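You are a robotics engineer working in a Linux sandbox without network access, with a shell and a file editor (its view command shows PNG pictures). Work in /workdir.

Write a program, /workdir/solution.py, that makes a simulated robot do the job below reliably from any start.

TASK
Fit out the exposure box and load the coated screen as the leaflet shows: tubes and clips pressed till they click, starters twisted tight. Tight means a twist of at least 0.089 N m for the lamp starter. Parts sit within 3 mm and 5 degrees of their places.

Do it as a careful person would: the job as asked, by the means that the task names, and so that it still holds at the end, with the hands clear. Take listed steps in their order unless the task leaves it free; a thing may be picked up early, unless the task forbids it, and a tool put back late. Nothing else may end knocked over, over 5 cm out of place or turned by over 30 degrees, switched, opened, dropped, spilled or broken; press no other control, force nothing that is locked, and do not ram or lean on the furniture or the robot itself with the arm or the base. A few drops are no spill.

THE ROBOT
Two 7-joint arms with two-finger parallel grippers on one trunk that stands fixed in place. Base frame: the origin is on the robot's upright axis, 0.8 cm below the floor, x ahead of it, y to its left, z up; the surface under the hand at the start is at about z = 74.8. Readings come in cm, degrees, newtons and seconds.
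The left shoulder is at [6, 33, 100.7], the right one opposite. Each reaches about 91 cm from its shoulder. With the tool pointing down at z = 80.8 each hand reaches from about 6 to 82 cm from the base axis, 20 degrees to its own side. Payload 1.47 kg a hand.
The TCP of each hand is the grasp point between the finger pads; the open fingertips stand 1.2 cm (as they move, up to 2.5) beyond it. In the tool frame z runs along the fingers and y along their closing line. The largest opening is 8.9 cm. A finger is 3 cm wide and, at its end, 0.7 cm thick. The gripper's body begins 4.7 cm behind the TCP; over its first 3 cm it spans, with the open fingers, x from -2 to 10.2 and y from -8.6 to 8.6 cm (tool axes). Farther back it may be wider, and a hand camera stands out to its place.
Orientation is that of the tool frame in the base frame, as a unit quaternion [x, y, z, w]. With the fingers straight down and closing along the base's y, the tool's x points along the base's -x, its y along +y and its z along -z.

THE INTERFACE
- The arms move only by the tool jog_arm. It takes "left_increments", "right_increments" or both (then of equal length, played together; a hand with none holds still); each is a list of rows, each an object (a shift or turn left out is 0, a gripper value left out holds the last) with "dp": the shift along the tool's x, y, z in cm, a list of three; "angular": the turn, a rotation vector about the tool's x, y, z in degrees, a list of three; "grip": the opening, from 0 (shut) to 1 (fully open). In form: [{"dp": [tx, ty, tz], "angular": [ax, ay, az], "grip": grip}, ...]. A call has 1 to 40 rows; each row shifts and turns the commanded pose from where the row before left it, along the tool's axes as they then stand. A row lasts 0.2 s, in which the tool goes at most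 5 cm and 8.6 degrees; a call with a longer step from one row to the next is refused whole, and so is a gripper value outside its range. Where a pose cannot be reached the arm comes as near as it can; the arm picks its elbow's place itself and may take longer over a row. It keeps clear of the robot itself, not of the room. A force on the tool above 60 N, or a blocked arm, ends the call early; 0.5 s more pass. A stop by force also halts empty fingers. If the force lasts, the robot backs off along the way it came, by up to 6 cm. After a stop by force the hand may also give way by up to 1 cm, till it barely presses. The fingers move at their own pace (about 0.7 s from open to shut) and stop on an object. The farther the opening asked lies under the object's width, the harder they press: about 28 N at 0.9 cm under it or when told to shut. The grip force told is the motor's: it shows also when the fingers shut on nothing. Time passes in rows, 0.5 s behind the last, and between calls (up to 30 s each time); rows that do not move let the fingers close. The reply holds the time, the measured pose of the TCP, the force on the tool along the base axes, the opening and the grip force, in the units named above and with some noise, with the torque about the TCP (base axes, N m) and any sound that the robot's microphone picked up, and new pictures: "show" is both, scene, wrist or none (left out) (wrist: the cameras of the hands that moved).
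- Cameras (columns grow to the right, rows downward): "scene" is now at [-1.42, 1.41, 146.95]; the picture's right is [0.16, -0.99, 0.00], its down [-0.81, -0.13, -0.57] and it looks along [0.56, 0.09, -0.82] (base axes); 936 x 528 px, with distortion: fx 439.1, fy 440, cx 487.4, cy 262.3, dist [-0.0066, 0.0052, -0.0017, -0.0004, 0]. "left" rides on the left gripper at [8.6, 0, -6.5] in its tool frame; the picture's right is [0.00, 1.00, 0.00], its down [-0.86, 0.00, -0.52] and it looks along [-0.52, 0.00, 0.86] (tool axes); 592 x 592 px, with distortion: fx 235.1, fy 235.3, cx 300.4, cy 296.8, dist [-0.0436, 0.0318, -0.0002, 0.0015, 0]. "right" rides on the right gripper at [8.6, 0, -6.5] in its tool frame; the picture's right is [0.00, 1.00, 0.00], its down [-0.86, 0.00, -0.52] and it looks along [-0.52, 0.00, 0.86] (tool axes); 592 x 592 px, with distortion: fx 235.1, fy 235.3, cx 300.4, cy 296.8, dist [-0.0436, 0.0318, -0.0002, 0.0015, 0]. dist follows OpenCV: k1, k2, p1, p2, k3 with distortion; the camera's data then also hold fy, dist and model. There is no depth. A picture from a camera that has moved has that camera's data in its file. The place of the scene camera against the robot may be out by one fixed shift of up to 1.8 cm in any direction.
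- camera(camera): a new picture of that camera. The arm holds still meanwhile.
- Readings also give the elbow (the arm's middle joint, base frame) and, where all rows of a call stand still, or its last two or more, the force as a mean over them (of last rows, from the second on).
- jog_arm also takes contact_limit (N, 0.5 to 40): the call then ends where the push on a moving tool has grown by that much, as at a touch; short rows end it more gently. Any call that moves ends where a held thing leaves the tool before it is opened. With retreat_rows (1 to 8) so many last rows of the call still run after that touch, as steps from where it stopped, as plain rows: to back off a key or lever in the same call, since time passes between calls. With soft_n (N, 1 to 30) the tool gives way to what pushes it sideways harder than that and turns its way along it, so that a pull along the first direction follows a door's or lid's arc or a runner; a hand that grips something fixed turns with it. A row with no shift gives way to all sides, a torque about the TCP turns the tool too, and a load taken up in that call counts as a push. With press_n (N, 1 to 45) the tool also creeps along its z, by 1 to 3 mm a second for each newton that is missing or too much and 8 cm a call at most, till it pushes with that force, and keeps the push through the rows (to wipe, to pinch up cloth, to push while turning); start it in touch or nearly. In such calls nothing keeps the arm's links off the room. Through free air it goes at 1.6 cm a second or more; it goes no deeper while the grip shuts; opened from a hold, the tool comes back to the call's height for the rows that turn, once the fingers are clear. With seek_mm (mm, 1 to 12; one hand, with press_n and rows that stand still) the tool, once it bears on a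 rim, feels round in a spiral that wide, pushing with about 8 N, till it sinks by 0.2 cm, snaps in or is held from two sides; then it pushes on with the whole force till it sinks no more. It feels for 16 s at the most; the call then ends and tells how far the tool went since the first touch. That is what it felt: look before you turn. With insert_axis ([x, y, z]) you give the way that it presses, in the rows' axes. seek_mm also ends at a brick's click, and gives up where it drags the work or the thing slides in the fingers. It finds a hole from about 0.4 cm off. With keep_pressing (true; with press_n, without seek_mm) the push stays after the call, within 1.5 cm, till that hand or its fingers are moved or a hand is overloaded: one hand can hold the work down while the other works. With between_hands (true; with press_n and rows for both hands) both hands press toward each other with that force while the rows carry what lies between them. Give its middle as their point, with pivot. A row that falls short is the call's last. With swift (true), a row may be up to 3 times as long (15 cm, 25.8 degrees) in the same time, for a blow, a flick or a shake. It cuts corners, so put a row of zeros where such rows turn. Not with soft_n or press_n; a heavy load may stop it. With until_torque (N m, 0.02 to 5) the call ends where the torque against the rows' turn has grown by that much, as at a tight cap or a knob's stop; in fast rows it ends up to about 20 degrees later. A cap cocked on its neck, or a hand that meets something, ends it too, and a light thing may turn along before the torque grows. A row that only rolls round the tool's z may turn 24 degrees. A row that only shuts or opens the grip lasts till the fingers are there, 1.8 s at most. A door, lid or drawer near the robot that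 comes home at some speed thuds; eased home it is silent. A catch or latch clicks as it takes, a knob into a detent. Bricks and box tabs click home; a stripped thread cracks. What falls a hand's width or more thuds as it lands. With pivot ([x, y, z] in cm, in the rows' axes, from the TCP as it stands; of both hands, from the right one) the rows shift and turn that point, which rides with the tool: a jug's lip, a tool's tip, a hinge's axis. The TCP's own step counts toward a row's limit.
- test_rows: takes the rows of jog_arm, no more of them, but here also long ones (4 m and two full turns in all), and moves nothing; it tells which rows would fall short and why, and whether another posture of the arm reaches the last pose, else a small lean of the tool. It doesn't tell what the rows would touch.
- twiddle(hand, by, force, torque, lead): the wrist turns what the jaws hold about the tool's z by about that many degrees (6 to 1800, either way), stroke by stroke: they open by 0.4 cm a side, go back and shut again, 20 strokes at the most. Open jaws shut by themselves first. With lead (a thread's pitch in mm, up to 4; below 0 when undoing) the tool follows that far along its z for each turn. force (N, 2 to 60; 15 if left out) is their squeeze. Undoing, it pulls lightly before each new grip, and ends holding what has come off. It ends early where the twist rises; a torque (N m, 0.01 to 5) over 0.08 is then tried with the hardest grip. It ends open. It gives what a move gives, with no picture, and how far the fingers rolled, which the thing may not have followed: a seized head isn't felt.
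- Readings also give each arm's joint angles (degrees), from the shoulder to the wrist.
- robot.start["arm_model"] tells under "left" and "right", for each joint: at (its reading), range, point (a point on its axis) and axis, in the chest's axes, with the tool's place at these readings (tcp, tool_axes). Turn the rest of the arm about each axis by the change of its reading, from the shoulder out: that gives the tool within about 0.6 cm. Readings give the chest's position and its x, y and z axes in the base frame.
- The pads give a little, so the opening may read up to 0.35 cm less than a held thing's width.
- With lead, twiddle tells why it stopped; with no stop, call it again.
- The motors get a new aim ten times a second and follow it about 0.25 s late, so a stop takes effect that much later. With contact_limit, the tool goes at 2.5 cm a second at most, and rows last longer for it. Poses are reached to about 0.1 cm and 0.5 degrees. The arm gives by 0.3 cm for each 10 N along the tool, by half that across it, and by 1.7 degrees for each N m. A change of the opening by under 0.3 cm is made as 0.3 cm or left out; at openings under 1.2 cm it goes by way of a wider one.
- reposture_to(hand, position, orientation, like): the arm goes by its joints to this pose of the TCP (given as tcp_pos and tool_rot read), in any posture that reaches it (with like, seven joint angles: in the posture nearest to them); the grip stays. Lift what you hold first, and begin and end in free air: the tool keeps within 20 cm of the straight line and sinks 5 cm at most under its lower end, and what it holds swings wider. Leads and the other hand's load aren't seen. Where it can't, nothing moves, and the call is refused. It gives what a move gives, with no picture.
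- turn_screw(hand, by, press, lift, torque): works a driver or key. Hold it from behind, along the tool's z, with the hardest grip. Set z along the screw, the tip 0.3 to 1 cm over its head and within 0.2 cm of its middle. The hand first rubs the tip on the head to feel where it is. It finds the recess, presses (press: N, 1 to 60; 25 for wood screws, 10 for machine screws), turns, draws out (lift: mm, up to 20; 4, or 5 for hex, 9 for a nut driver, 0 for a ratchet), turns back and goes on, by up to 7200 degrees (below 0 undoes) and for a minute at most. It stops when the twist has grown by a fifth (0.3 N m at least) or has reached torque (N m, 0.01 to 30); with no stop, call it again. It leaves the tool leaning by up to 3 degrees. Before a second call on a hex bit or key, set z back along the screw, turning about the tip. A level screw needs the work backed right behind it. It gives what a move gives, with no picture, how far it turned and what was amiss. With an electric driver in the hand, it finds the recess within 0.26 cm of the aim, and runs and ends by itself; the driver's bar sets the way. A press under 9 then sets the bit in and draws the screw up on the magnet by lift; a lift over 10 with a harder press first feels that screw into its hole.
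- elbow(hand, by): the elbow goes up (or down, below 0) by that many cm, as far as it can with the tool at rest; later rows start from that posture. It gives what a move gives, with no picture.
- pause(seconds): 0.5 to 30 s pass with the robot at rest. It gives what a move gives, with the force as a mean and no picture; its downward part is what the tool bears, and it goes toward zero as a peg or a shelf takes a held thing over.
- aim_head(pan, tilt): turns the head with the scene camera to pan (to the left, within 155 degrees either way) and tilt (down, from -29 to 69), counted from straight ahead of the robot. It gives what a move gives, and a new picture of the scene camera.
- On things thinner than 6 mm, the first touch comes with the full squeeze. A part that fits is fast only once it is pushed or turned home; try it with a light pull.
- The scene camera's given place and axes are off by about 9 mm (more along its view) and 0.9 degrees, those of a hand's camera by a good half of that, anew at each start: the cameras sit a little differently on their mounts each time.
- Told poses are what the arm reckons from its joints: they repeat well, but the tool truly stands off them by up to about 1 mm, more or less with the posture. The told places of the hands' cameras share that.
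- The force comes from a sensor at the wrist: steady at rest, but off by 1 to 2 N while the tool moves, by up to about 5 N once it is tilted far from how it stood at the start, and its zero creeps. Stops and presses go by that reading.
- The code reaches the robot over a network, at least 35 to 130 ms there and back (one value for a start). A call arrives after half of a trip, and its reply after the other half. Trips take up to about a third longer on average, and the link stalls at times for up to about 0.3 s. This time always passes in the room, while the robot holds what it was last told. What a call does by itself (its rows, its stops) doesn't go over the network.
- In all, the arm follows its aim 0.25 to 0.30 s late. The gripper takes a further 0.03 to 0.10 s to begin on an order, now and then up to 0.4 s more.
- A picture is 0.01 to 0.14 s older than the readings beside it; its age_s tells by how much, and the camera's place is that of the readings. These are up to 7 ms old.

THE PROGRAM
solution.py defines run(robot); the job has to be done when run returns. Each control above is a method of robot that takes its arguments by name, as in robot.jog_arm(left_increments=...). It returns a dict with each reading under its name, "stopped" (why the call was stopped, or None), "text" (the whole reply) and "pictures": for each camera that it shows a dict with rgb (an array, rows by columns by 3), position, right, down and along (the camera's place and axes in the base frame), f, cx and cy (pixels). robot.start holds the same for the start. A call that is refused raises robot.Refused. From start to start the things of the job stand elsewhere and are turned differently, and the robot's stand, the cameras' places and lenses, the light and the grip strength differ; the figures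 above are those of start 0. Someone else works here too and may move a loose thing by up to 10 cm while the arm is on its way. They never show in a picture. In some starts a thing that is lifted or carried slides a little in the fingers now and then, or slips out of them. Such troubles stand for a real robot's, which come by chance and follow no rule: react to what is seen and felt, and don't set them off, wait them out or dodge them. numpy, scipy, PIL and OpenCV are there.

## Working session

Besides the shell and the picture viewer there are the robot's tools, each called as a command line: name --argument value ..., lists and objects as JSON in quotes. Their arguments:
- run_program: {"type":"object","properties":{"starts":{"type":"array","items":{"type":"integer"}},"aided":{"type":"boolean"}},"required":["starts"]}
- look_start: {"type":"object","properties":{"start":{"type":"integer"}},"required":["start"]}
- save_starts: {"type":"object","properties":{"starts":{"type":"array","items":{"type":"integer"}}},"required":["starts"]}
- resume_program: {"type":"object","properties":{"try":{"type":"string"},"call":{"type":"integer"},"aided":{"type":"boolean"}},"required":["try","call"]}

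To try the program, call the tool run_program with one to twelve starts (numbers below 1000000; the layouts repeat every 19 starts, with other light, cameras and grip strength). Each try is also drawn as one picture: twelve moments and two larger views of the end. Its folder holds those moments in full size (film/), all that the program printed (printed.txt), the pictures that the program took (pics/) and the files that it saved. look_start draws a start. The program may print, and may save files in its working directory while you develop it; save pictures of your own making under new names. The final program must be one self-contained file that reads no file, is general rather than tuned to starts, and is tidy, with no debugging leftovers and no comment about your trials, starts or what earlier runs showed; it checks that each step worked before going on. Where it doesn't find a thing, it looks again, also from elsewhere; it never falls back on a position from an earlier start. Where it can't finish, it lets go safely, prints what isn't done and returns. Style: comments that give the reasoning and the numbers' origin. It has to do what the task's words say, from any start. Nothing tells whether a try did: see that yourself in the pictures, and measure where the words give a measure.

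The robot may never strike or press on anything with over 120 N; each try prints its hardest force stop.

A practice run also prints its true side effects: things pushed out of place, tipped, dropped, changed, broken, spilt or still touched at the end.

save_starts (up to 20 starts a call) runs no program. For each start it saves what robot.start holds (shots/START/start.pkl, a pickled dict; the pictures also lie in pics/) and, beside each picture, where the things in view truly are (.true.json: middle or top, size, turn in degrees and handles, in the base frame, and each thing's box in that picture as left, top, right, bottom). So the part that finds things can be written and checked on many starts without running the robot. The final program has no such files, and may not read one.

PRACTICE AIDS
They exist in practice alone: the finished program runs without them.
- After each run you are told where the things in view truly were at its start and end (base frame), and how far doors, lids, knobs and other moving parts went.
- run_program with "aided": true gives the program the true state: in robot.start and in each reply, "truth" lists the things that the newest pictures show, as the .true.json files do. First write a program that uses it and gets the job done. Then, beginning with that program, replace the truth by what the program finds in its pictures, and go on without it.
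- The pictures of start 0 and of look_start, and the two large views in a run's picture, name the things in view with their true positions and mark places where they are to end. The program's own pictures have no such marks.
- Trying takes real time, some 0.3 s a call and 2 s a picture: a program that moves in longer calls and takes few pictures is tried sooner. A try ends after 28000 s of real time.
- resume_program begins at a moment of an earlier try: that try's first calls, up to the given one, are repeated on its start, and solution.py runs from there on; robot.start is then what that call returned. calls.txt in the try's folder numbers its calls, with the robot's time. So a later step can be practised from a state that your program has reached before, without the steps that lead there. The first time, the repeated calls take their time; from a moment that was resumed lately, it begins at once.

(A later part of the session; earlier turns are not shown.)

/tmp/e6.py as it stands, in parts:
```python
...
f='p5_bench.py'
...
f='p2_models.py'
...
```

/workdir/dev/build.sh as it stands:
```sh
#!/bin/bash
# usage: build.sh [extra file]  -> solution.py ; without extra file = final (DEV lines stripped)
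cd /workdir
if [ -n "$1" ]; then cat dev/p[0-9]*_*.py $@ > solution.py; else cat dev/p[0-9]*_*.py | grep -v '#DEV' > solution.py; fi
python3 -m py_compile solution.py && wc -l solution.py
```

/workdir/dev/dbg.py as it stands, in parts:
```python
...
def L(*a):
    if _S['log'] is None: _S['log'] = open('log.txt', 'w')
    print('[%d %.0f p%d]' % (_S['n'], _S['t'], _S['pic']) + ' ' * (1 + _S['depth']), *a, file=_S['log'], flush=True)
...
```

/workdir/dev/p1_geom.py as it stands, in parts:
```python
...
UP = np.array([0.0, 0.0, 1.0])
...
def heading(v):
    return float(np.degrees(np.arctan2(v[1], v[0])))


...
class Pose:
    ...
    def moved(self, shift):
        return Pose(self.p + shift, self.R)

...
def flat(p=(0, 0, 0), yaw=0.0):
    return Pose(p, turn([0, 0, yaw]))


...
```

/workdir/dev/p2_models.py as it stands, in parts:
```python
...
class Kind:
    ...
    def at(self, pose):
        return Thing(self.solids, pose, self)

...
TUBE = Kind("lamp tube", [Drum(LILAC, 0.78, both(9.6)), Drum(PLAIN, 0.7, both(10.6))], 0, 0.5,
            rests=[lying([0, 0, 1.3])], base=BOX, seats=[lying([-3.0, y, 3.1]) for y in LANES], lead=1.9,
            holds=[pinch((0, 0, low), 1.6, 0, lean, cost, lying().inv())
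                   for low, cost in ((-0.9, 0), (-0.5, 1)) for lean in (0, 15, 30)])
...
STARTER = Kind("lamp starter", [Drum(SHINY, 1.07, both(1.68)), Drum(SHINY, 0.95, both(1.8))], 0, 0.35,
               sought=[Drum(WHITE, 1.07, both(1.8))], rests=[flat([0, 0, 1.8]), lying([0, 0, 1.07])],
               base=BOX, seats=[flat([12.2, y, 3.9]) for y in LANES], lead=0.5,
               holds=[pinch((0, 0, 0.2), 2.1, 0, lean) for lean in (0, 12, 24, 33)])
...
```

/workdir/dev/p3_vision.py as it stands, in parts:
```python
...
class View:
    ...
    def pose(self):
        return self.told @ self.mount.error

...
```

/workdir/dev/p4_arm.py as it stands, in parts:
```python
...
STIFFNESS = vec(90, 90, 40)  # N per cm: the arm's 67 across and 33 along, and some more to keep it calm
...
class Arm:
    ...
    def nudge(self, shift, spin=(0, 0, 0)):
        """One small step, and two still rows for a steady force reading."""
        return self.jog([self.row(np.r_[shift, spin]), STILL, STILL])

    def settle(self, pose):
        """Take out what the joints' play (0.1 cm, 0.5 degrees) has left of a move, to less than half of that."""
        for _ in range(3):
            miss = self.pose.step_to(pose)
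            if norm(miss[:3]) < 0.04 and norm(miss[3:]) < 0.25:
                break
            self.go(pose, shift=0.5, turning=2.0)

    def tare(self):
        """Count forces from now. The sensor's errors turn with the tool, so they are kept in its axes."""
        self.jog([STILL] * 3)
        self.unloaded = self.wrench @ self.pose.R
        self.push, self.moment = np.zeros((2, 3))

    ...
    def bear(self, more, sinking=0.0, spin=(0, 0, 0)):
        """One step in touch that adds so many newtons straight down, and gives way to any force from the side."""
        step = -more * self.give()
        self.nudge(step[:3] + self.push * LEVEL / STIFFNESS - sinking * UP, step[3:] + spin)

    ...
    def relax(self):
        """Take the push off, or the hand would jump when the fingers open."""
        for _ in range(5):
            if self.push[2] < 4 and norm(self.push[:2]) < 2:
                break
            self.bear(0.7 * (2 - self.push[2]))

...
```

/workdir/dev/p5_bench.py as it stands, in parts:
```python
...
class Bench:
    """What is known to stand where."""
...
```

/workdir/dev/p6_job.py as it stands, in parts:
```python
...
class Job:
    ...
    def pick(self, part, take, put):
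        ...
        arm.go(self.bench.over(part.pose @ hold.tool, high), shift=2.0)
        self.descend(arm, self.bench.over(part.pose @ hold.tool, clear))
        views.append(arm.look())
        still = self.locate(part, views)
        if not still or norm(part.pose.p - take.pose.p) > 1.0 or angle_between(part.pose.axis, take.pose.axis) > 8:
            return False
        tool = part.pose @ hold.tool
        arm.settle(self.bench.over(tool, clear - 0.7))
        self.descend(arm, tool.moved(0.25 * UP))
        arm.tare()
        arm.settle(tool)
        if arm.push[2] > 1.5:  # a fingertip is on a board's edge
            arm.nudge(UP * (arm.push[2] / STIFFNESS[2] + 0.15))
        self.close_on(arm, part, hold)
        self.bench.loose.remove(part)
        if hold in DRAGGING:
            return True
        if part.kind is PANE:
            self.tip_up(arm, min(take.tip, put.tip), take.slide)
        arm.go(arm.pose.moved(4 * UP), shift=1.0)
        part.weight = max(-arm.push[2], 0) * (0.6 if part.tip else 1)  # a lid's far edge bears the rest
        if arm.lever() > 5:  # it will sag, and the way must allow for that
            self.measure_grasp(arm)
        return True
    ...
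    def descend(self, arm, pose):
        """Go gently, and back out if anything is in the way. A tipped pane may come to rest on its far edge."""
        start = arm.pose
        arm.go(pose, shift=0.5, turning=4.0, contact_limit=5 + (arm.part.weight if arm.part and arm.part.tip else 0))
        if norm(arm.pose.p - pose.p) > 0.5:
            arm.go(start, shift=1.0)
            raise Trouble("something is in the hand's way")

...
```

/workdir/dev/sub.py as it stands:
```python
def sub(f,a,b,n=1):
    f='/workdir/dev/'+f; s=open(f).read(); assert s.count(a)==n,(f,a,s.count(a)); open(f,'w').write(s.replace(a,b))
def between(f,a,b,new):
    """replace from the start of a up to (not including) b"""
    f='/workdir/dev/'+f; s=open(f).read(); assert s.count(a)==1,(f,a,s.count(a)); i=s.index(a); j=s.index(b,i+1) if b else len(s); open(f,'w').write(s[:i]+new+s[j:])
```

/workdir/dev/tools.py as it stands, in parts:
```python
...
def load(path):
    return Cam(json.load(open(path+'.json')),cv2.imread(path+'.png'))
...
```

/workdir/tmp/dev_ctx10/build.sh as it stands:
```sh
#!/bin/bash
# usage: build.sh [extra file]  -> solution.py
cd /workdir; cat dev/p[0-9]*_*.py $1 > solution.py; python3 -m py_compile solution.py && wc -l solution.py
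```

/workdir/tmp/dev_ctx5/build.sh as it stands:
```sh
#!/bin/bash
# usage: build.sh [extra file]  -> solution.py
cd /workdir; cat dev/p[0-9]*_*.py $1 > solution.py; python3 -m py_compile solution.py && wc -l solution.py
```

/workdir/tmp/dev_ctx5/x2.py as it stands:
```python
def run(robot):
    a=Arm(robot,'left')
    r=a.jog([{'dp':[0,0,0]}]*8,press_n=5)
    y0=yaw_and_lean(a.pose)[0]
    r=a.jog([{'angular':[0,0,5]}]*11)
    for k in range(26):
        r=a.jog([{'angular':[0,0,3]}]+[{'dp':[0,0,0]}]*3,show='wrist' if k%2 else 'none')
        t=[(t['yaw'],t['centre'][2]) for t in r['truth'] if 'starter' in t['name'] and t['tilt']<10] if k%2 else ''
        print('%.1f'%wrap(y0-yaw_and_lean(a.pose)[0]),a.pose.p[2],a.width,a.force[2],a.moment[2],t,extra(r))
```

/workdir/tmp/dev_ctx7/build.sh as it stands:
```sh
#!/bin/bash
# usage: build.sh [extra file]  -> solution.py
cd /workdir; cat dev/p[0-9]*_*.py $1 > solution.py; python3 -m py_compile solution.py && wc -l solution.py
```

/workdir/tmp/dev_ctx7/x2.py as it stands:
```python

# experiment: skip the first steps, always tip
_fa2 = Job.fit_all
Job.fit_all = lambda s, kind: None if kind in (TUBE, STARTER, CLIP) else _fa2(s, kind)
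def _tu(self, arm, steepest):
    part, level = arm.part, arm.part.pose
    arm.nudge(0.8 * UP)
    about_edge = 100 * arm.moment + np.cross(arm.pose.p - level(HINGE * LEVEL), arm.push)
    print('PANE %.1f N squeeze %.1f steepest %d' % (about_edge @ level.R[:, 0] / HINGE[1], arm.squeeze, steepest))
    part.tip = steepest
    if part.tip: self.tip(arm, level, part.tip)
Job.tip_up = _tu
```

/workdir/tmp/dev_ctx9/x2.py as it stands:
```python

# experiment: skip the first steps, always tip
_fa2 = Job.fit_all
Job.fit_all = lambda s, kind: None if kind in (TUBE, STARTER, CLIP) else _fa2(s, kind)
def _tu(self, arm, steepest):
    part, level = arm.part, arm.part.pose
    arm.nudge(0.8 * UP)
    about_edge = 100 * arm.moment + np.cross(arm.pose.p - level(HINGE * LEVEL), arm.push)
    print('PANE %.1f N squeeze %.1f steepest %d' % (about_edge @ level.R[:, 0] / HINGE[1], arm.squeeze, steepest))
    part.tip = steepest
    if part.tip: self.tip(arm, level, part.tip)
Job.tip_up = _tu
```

```bash
cd /workdir/dev; ls; cat x2.py | head -50; grep -v jog_arm ../runs/049_start143/calls.txt | tail -25; wc -l ../runs/049_start143/calls.txt; python3 -c "
import json
for n in ('480_left','521_left','523_left'): print(json.load(open('/workdir/runs/049_start143/pics/%s.json'%n)))" | cut -c1-500
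```

```text
b.sh
base.py
bias.py
build.sh
clips.py
dbg.py
dry.py
dry2.py
ends.py
forces.py
heldsize.py
inhand.py
keep.sh
lib.py
mc.py
mc2.py
mont.py
moved.py
p1_geom.py
p2_models.py
p3_vision.py
p4_arm.py
p5_bench.py
p6_job.py
pic.py
sags.py
setup_dry.py
sheet.py
slips.py
sub.py
tgrasp.py
tinhand.py
tlies.py
tools.py
trefind.py
tscreen.py
tsurvey.py
x1.py
x2.py
x3.py
x4.py
x5.py
x6.py
x7.py
x8.py
x9.py
x_base.py
x_cal.py
x_survey.py

# experiment: skip the first steps; aim the first try of the second weight off
_fa2 = Job.fit_all
Job.fit_all = lambda s, kind: None if kind in (TUBE, STARTER, CLIP) else _fa2(s, kind)
_li = Job.lay_in
def _lay(s, arm, tool):
    if arm.part.kind is WEIGHT and len(s.bench.empty_seats(WEIGHT)) == 1 and not _S.get('off'):
        _S['off'] = 1; tool = tool.moved(flat(yaw=_S['n'] * 77)([0.65, 0, 0])); arm.settle(Pose([*tool.p[:2], arm.pose.p[2]], arm.pose.R))
    return _li(s, arm, tool)
Job.lay_in = _lay
1 3.5 s reposture_to
2 7.2 s reposture_to
3 8.3 s aim_head
22 62.7 s elbow
218 380.9 s elbow
277 482.3 s elbow
301 527.8 s elbow
429 750.1 s elbow
507 937.3 s elbow
513 959.1 s elbow
545 1072.2 s elbow
549 1088.5 s elbow
583 1243.8 s elbow
591 ../runs/049_start143/calls.txt
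{'position': [54.85, 16.06, 88.79], 'right': [0.3766, -0.9263, -0.0072], 'down': [-0.7942, -0.3268, 0.5123], 'along': [-0.4769, -0.1873, -0.8587], 'f': 235.1, 'cx': 300.4, 'cy': 296.8, 'fy': 235.3, 'dist': [-0.0436, 0.0318, -0.0002, 0.0015, 0], 'model': 'radial', 'age_s': 0.108}
{'position': [52.15, 4.82, 105.04], 'right': [-0.2128, 0.9771, 0.0001], 'down': [0.8379, 0.1825, 0.5143], 'along': [0.5026, 0.1095, -0.8576], 'f': 235.1, 'cx': 300.4, 'cy': 296.8, 'fy': 235.3, 'dist': [-0.0436, 0.0318, -0.0002, 0.0015, 0], 'model': 'radial', 'age_s': 0.111}
{'position': [75.9, 9.67, 105.1], 'right': [0.2064, -0.9785, 0.0026], 'down': [-0.8365, -0.175, 0.5193], 'along': [-0.5076, -0.1094, -0.8546], 'f': 235.1, 'cx': 300.4, 'cy': 296.8, 'fy': 235.3, 'dist': [-0.0436, 0.0318, -0.0002, 0.0015, 0], 'model': 'radial', 'age_s': 0.103}
```

```bash
cd /workdir/dev; python3 - <<'E'
from sub import *
sub('p6_job.py','''            arm.nudge(UP * (arm.push[2] / STIFFNESS[2] + 0.15))
''','''            arm.bear(-arm.push[2])
''')
E
cat > x10.py <<'E'

# experiment: resume 049_start143 with tubes and two starters in
_rv = Bench.review
def _review(s, *a, **k):
    if not s.fitted:
        for kind, seats in ((TUBE, TUBE.seats), (STARTER, STARTER.seats[::2])):
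            for x in seats: s.fitted[x] = kind.at(s.box.pose @ x)
    return _rv(s, *a, **k)
Bench.review = _review
_ns = Bench.note_spots
def _note(s):
    fake = [TUBE.at(flat([x, y, 76.7 - 1.3], -87) @ TUBE.rests[0]) for x, y in ((41.1, -10.3), (45.8, -10.1), (50.5, -9.8))]
    L([heading(f.pose.axis) for f in fake])
    s.loose += fake; _ns(s); s.loose = s.loose[:-3]
Bench.note_spots = _note
E
cd ..; dev/build.sh dev/dbg.py dev/x10.py
```

```text
2190 solution.py
```

resume_program --try "runs/049_start143" --call 515 --aided true

```text
start 143: the program ran to its end; ended at 2089 s after 647 calls; force stops 0; side effects: none; picture: runs/051_start143/film.png
truly, at the start (base frame, cm): exposure box middle [51.5, 25.8, 78.7], turned -83.0 degrees; acrylic pane middle [40.5, 65.8, 76.9], turned -87.0 degrees; coated screen middle [71.7, 68.6, 76.5], turned -169.0 degrees; pressure pad middle [72.7, -8.7, 78.2], turned -87.0 degrees; steel weight middle [62.2, 1.3, 78.5], turned 93.0 degrees; steel weight middle [62.6, -6.7, 78.5], turned 93.0 degrees; lamp tube middle [41.1, -10.3, 76.7], turned -87.0 degrees; lamp tube middle [45.8, -10.1, 76.7], turned -87.0 degrees; lamp tube middle [50.5, -9.8, 76.7], turned -87.0 degrees; lamp starter middle [59.1, 7.1, 75.9], turned -153.0 degrees; lamp starter middle [56.9, -3.7, 76.4], turned 101.0 degrees; lamp starter middle [56.5, -8.8, 77.2], turned 93.0 degrees; pane clip middle [57.3, -15.7, 76.3], turned -50.0 degrees; pane clip middle [60.3, -23.3, 76.3], turned 171.0 degrees; pane clip middle [63.3, -14.4, 76.3], turned 93.0 degrees; pane clip middle [71.4, -31.8, 75.7], turned 154.0 degrees
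truly, at the end (base frame, cm): exposure box middle [51.5, 25.8, 78.7], turned -83.0 degrees; acrylic pane middle [51.5, 25.8, 82.5], turned -83.0 degrees; coated screen middle [51.6, 25.7, 82.6], turned 97.0 degrees; pressure pad middle [51.6, 25.8, 84.4], turned -83.0 degrees; steel weight middle [50.6, 33.7, 87.8], turned 159.0 degrees; steel weight middle [52.5, 17.8, 87.8], turned 99.0 degrees; lamp tube middle [45.0, 28.1, 77.9], turned -83.0 degrees; lamp tube middle [57.3, 29.5, 77.9], turned -83.0 degrees; lamp starter middle [46.8, 13.0, 78.6], turned -54.0 degrees; lamp starter middle [59.1, 14.4, 78.6], turned 67.0 degrees; pane clip middle [63.2, 38.3, 82.5], turned -5.0 degrees; pane clip middle [37.2, 35.2, 82.5], turned 149.0 degrees; pane clip middle [65.8, 16.5, 82.5], turned 130.0 degrees; pane clip middle [39.8, 13.3, 82.5], turned -152.0 degrees; pane board middle [49.9, 66.3, 75.1], turned -87.0 degrees
Looking again, since the starter has slid in the fingers.
Looking again, since the pressure pad slipped out of the fingers.
Looking again, since the pressure pad slipped out of the fingers.
All parts are fitted.
calls 647 pics 95 time 2089 cpu 91
```

```bash
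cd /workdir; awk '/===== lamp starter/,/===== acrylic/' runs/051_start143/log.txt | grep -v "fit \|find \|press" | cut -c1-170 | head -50
```

```text
[34 1049 p15]  ===== lamp starter
[34 1049 p15]  pick steel weight@[62.49  1.39 75.47] opt(right c0.0 lean0 op4.0 [62.49  1.39 75.47]) opt(right c0.0 lean0 op4.0 [ 41.1 -10.3  75.4])
[47 1091 p17]   close_on right steel weight@[62.43  1.32 75.48] 
[48 1092 p17]    => w 2.37 F [ 0.31 -0.3  -0.6 ] j [38. 46. -9. 74.  8. 60. -3.]
[49 1094 p17]   => True WEIGHT steel weight 5.5 w 2.37
[49 1094 p17]  set_down opt(right c0.0 lean0 op4.0 [ 41.1 -10.3  75.4])
[51 1097 p18]   in hand steel weight step [ 0.03 -0.02  0.01] [0.2 0.4 0. ] share 0.61 was err [ 0.01 -0.16  0.08] now err [ 0.03 -0.11  0.07]
[53 1101 p19]   in hand steel weight step [0.01 0.01 0.  ] [-0.1  0.1  0. ] share 0.47 was err [-0.02 -0.07  0.08] now err [-0.01 -0.07  0.08]
[63 1112 p19]    => 0.11 F [0.42 0.65 7.1 ] click False
[66 1116 p19]  pick lamp starter@[64.    7.14 75.86] opt(left c2.2 lean0 op2.7 [64.    7.14 75.86]) opt(right c1.2 lean0 op2.7 [52.98 13.69 78.63])
[82 1144 p21]   close_on left lamp starter@[63.99  7.21 75.89] 
[83 1145 p21]    => w 2.11 F [ 0.32 -1.   -2.2 ] j [ 18.  48.  10.  79.  -9.  53. -16.]
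[84 1147 p21]   => True WEIGHT lamp starter 2.7 w 2.11
[84 1147 p21]  hand_over left 
[86 1153 p22]   in hand lamp starter step [0.03 0.   0.01] [-0.   0.3 -0. ] share 0.72 was err [-0.   -0.04  0.05] tilt 42 now err [-0.   -0.04  0.01] tilt 42
[86 1153 p22]   TROUBLE the starter has slid in the fingers
[86 1153 p22]  empty_hands
[86 1153 p22]   set_down opt(left c1.0 lean0 op3.7 [44.39 76.16 76.95])
[88 1162 p23]    in hand lamp starter step [ 0.01 -0.    0.01] [0.  0.3 0. ] share 0.66 was err [0.   0.05 0.08] tilt 91 now err [0.   0.07 0.06] tilt 91
[90 1166 p24]    in hand lamp starter step [0.01 0.   0.01] [-0.   0.2 -0. ] share 0.73 was err [ 0.01  0.09 -0.  ] tilt 90 now err [ 0.02  0.11 -0.02] tilt 90
[101 1178 p24]     => 0.03 F [-0.   0.5  4.4] click False
[104 1182 p24]  look_again lamp starter
[110 1198 p27]   review  
[110 1198 p27]    => scr[71.7 68.7 75.3] pan[40.5 65.8 75.3] cli[ 57.4 -15.5  75.4] cli[ 71.4 -31.8  74.6] cli[ 63.5 -14.3  75.4] cli[ 60.3 -23.1  75.4] pad[72.9 -8.7 75.
[110 1198 p27]  pick lamp starter@[44.37 76.17 76.96] opt(left c0.7 lean0 op3.7 [44.37 76.17 76.96]) opt(right c1.2 lean0 op2.7 [52.98 13.69 78.63])
[123 1218 p29]   close_on left lamp starter@[44.38 76.15 76.96] 
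[124 1219 p29]    => w 2.07 F [ 0.3 -0.2  0.2] j [-28.  39. -24.  98.  20.  48.  19.]
[125 1221 p29]   => True WEIGHT lamp starter 0.4 w 2.07
[125 1221 p29]  hand_over left 
[127 1228 p30]   in hand lamp starter step [0.01 0.   0.  ] [-0.   0.1 -0. ] share 0.70 was err [ 0.    0.01 -0.  ] tilt 42 now err [ 0.    0.02 -0.01] tilt 42
[132 1240 p30]   close_on right lamp starter@[44.8  -2.18 95.59] 
[133 1240 p30]    => w 2.07 F [ 2.62 -2.98  3.93] j [ 64. -10. -39. 133.  47.  45. -97.]
[135 1243 p30]  place opt(right c1.2 lean0 op2.7 [52.98 13.69 78.63]) P[12.2  0.   3.9]
[139 1252 p31]   in hand lamp starter step [-0.05 -0.   -0.01] [ 0.  -0.3 -0. ] share 0.66 was err [ 0.09  0.09 -0.1 ] now err [ 0.09  0.03 -0.09]
[141 1257 p32]   in hand lamp starter step [-0.  0. -0.] [-0. -0. -0.] share 0.38 was err [ 0.05 -0.04 -0.08] now err [ 0.05 -0.04 -0.08]
[145 1262 p32]   seat_starter right P[53.02 13.68 81.48]
[152 1271 p32]     => -0.03 F [ 1.5 -0.6  3.9] click False
[174 1298 p32]    => True off [ 0.04 -0.05 -0.12] F [-0.4 -0.2  4. ] M [-0.04  0.02  0.21] 8:0.00 16:0.01 24:0.02 32:0.01 40:0.00 48:0.00 56:0.00 64:-0.01 72:0.03 80:0.01
[177 1301 p32]  ===== acrylic pane
```

```bash
cd /workdir/dev; python3 - <<'E'
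from sub import *
sub('p6_job.py','''        self.descend(arm, tool.moved(0.25 * UP))
        arm.tare()
        arm.settle(tool)
        if arm.push[2] > 1.5:  # a fingertip is on a board's edge
            arm.bear(-arm.push[2])
''','''        arm.tare()
        self.descend(arm, tool.moved(0.25 * UP))
        arm.settle(tool)
        if arm.push[2] > 1.5:  # a fingertip is on a board's edge, and would drag the board as it closes
            arm.relax()
            arm.nudge(0.15 * UP)
''')
E
cd ..; dev/build.sh dev/dbg.py dev/x10.py
```

```text
2191 solution.py
```

resume_program --try "runs/049_start143" --call 515 --aided true

```text
start 143: the program ran to its end; ended at 1997 s after 618 calls; force stops 0; side effects: none; picture: runs/052_start143/film.png
truly, at the start (base frame, cm): exposure box middle [51.5, 25.8, 78.7], turned -83.0 degrees; acrylic pane middle [40.5, 65.8, 76.9], turned -87.0 degrees; coated screen middle [71.7, 68.6, 76.5], turned -169.0 degrees; pressure pad middle [72.7, -8.7, 78.2], turned -87.0 degrees; steel weight middle [62.2, 1.3, 78.5], turned 93.0 degrees; steel weight middle [62.6, -6.7, 78.5], turned 93.0 degrees; lamp tube middle [41.1, -10.3, 76.7], turned -87.0 degrees; lamp tube middle [45.8, -10.1, 76.7], turned -87.0 degrees; lamp tube middle [50.5, -9.8, 76.7], turned -87.0 degrees; lamp starter middle [59.1, 7.1, 75.9], turned -153.0 degrees; lamp starter middle [56.9, -3.7, 76.4], turned 101.0 degrees; lamp starter middle [56.5, -8.8, 77.2], turned 93.0 degrees; pane clip middle [57.3, -15.7, 76.3], turned -50.0 degrees; pane clip middle [60.3, -23.3, 76.3], turned 171.0 degrees; pane clip middle [63.3, -14.4, 76.3], turned 93.0 degrees; pane clip middle [71.4, -31.8, 75.7], turned 154.0 degrees
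truly, at the end (base frame, cm): exposure box middle [51.5, 25.8, 78.7], turned -83.0 degrees; acrylic pane middle [51.5, 25.8, 82.5], turned -83.0 degrees; coated screen middle [51.5, 25.8, 82.6], turned 97.0 degrees; pressure pad middle [51.5, 25.8, 84.4], turned -82.0 degrees; steel weight middle [52.4, 17.9, 87.8], turned 130.0 degrees; steel weight middle [50.5, 33.8, 87.8], turned 127.0 degrees; lamp tube middle [45.0, 28.1, 77.9], turned -83.0 degrees; lamp tube middle [57.3, 29.5, 77.9], turned -83.0 degrees; lamp starter middle [46.8, 13.0, 78.6], turned -54.0 degrees; lamp starter middle [59.1, 14.5, 78.6], turned 67.0 degrees; pane clip middle [63.2, 38.3, 82.5], turned -3.0 degrees; pane clip middle [37.2, 35.2, 82.5], turned 149.0 degrees; pane clip middle [65.8, 16.5, 82.5], turned 114.0 degrees; pane clip middle [39.8, 13.3, 82.5], turned -151.0 degrees; pane board middle [49.9, 66.3, 75.1], turned -87.0 degrees
Looking again, since there is no free way for the arm.
All parts are fitted.
calls 618 pics 86 time 1996 cpu 79
```

```bash
cd /workdir; awk '/===== lamp starter/,/===== acrylic/' runs/052_start143/log.txt | grep -v "fit \|find \|press\|in hand" | cut -c1-170 | head -30; grep WEIGHT runs/052_start143/log.txt; grep -c . runs/052_start143/log.txt; grep WEIGHT runs/051_start143/log.txt | tail -12
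```

```text
[33 1047 p15]  ===== lamp starter
[33 1047 p15]  pick steel weight@[62.49  1.37 75.47] opt(right c0.0 lean0 op4.0 [62.49  1.37 75.47]) opt(right c0.0 lean0 op4.0 [ 41.1 -10.3  75.4])
[46 1089 p17]   close_on right steel weight@[62.44  1.31 75.48] 
[47 1090 p17]    => w 2.37 F [-0.1 -0.7  0. ] j [ 20.  48.  16.  72. -14.  62.   8.]
[48 1092 p17]   => True WEIGHT steel weight 5.0 w 2.37
[48 1092 p17]  set_down opt(right c0.0 lean0 op4.0 [ 41.1 -10.3  75.4])
[62 1110 p19]    => 0.30 F [-0.8  -0.78  9.9 ] click False
[65 1114 p19]  pick lamp starter@[63.98  7.15 75.85] opt(left c2.4 lean0 op2.7 [63.98  7.15 75.85]) opt(right c1.2 lean0 op2.7 [52.97 13.69 78.65])
[81 1142 p21]   close_on left lamp starter@[64.   7.2 75.9] 
[82 1143 p21]    => w 2.11 F [-1.2 -1.1  2.7] j [ 17.  48.  10.  79. -10.  54. -16.]
[83 1145 p21]   => True WEIGHT lamp starter 0.0 w 2.11
[83 1145 p21]  hand_over left 
[90 1163 p22]   close_on right lamp starter@[44.95 -2.61 95.49] 
[91 1164 p22]    => w 2.11 F [-0.08 -3.46  4.02] j [  42.   -7.  -19.  132.   51.   48. -100.]
[93 1166 p22]  place opt(right c1.2 lean0 op2.7 [52.97 13.69 78.65]) P[12.2  0.   3.9]
[102 1183 p24]   seat_starter right P[53.04 13.67 81.31]
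[108 1190 p24]     => -0.04 F [-1.2 -1.5  3.9] click False
[125 1211 p24]    => True off [ 0.05 -0.01 -0.12] F [ 0.3 -0.2  3.2] M [ 0.02 -0.    0.2 ] 8:0.00 16:-0.00 24:0.00 32:-0.00 40:-0.00 48:-0.00 56:-0.00 64:-0.00 72:0.04 80
[127 1213 p24]  ===== acrylic pane
[48 1092 p17]   => True WEIGHT steel weight 5.0 w 2.37
[83 1145 p21]   => True WEIGHT lamp starter 0.0 w 2.11
[147 1249 p27]   => True WEIGHT acrylic pane 3.9 w 1.18
[199 1326 p33]   => True WEIGHT pane clip 0.4 w 1.78
[243 1404 p37]   => True WEIGHT pane clip 0.3 w 1.81
[281 1464 p41]   => True WEIGHT pane clip 0.3 w 1.81
[325 1535 p45]   => True WEIGHT pane clip 0.2 w 1.81
[369 1615 p49]   => True WEIGHT coated screen 0.0 w 2.48
[390 1649 p52]   => True WEIGHT coated screen 2.3 w 2.48
[440 1724 p58]   => True WEIGHT pressure pad 3.4 w 1.59
[507 1824 p66]   => True WEIGHT steel weight 5.0 w 2.37
[542 1870 p72]   => True WEIGHT steel weight 5.0 w 2.37
[578 1930 p79]   => True WEIGHT steel weight 5.2 w 2.37
563
[125 1221 p29]   => True WEIGHT lamp starter 0.4 w 2.07
[197 1337 p35]   => True WEIGHT acrylic pane 3.9 w 1.18
[249 1422 p41]   => True WEIGHT pane clip 0.2 w 1.78
[295 1501 p45]   => True WEIGHT pane clip 0.3 w 1.81
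[335 1561 p49]   => True WEIGHT pane clip 0.5 w 1.81
[381 1635 p53]   => True WEIGHT pane clip 0.0 w 1.81
[428 1718 p57]   => True WEIGHT coated screen 0.0 w 2.48
[449 1751 p60]   => True WEIGHT coated screen 2.5 w 2.52
[499 1827 p66]   => True WEIGHT pressure pad 2.5 w 1.59
[542 1921 p76]   => True WEIGHT pressure pad 3.1 w 5.00
[587 1992 p82]   => True WEIGHT steel weight 5.3 w 2.37
[620 2039 p88]   => True WEIGHT steel weight 5.1 w 2.37
```

```bash
cd /workdir; n=$(grep -n "no free way" runs/052_start143/log.txt | cut -d: -f1); sed -n "$((n-16)),$((n+14))p" runs/052_start143/log.txt | cut -c1-200; grep -l "no free way" data/*/printed.txt runs/*/printed.txt
```

```text
[527 1850 p70]    fit steel weight 2 step [-0.12  0.05  0.02 -0.21 -0.34 -0.  ] share 0.57 err [0.   0.02 0.06]
[527 1850 p70]    fit steel weight 2 step [-0.06 -0.05 -0.05 -0.2   0.1   0.01] share 0.32 err [0.08 0.18 0.26]
[527 1850 p70]    fit steel weight 2 step [-0.01 -0.02 -0.03 -0.17  0.05  0.02] share 0.39 err [-0.1   0.07  0.27]
[527 1850 p70]    fit steel weight 2 step [ 0.04  0.15 -0.03  0.19  0.04 -0.03] share 0.31 err [-0.05 -0.04  0.28]
[527 1850 p70]    fit steel weight 2 step [-0.02  0.21 -0.05 -0.27 -0.08  0.01] share 0.37 err [ 0.12 -0.08  0.25]
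[527 1850 p70]    fit steel weight 2 step [-0.1   0.04 -0.15 -0.4  -0.07 -0.04] share 0.45 err [ 0.26 -0.11  0.15]
[527 1850 p70]    fit steel weight 2 step [-0.1  -0.04 -0.06 -0.56  0.23 -0.05] share 0.39 err [0.28 0.07 0.25]
[527 1850 p70]  pick steel weight@[62.82 -6.58 75.46] opt(left c1.0 lean0 op4.0 [62.82 -6.58 75.46]) opt(left c0.0 lean0 op4.0 [50.5  33.72 84.74])
[529 1856 p71]   fit steel weight 1 step [-0.06 -0.02 -0.    0.08 -0.49 -0.  ] share 0.81 err [-0.07 -0.    0.06]
[532 1859 p72]   fit steel weight 1 step [ 0.05  0.03 -0.   -0.02  0.06 -0.  ] share 0.69 err [-0.01  0.03  0.05]
[532 1859 p72]   fit steel weight 2 step [ 0.01 -0.    0.01  0.27 -0.58  0.01] share 0.74 err [-0.03  0.02  0.06]
[532 1859 p72]   fit steel weight 2 step [ 0.   -0.01  0.04  0.   -0.    0.  ] share 0.72 err [-0.01  0.01  0.1 ]
[540 1867 p72]   close_on left steel weight@[62.79 -6.59 75.5 ] 
[541 1868 p72]    => w 2.37 F [-0.6  0.7  0. ] j [35. 56. -0. 57.  1. 68.  4.]
[542 1870 p72]   => True WEIGHT steel weight 5.0 w 2.37
[542 1870 p72]  place opt(left c0.0 lean0 op4.0 [50.5  33.72 84.74]) P[-8.  0.  3.]
[542 1870 p72]   TROUBLE there is no free way for the arm
[542 1870 p72]  empty_hands
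[542 1870 p72]   set_down opt(left c0.0 lean0 op4.0 [62.49  1.37 75.47])
[544 1876 p73]    in hand steel weight step [ 0.01 -0.01  0.  ] [ 0.1  0.1 -0. ] share 0.58 was err [-0.05  0.06  0.05] now err [-0.03  0.07  0.05]
[546 1881 p74]    in hand steel weight step [ 0. -0. -0.] [-0. -0. -0.] share 0.45 was err [0.   0.05 0.06] now err [0.   0.05 0.06]
[547 1882 p74]    press P[62.44  1.4  82.14] 6.50
[554 1891 p74]     => 0.01 F [-0.18 -1.3   7.4 ] click False
[557 1894 p74]  look_again steel weight
[563 1910 p77]   review  
[563 1910 p77]    fit exposure box 3 step [-0.03  0.02 -0.    0.   -0.   -0.04] share 0.72 err [-0.04  0.07  0.07]
[563 1910 p77]    fit steel weight 3 step [ 0.05 -0.05  0.07 -0.11 -0.51  0.01] share 0.77 err [-0.02 -0.03  0.13]
[563 1910 p77]    fit steel weight 3 step [-0.01 -0.   -0.    0.   -0.    0.  ] share 0.77 err [-0.02 -0.03  0.13]
[563 1910 p77]    => wei[62.5  1.4 75.5]
[563 1910 p77]  pick steel weight@[62.48  1.37 75.53] opt(left c0.0 lean0 op4.0 [62.48  1.37 75.53]) opt(left c0.0 lean0 op4.0 [50.47 33.74 84.74])
[565 1916 p78]   fit steel weight 1 step [ 0.   -0.03 -0.01  0.07 -0.26  0.  ] share 0.79 err [-0.03 -0.06  0.12]
runs/025_start20/printed.txt
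runs/029_start50/printed.txt
runs/052_start143/printed.txt
```

```bash
cd /workdir; dev/build.sh; awk 'length>120' solution.py; grep -n "DEV" solution.py; cp solution.py tmp/solution_053.py; diff tmp/solution_049.py solution.py
```

```text
2053 solution.py
1373a1374,1385
>     def clearings(self, part, takes):
>         """The Moves that set aside a neighbour which bars a hold on the part. The hand spans 10 cm to a side."""
>         loose, points = self.bench.loose, part.pose(part.cloud)
>         for other in [other for other in loose if other is not part and other.distance(points).min() < 10]:
>             loose.remove(other)
>             without = self.takes(part, part.pose, not part.ends_known)
>             loose.append(other)
>             if len(without) > len(takes):
>                 holds = self.takes(other, other.pose, not other.ends_known)
>                 moves = [self.leg(other, None, holds, there) for there in self.stopovers(other)]
>                 yield from (move for move in moves if move.put and other.at(move.put.pose).distance(points).min() > 10)
> 
1402a1415,1416
>         if all(move.cost >= NO_WAY for move in moves):
>             moves += [move for part in parts for move in self.clearings(part, takes[part])]
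1655d1668
<         self.descend(arm, tool.moved(0.25 * UP))
1656a1670
>         self.descend(arm, tool.moved(0.25 * UP))
1658,1659c1672,1674
<         if arm.push[2] > 1.5:  # a fingertip is on a board's edge
<             arm.nudge(UP * (arm.push[2] / STIFFNESS[2] + 0.15))
---
>         if arm.push[2] > 1.5:  # a fingertip is on a board's edge, and would drag the board as it closes
>             arm.relax()
>             arm.nudge(0.15 * UP)
```

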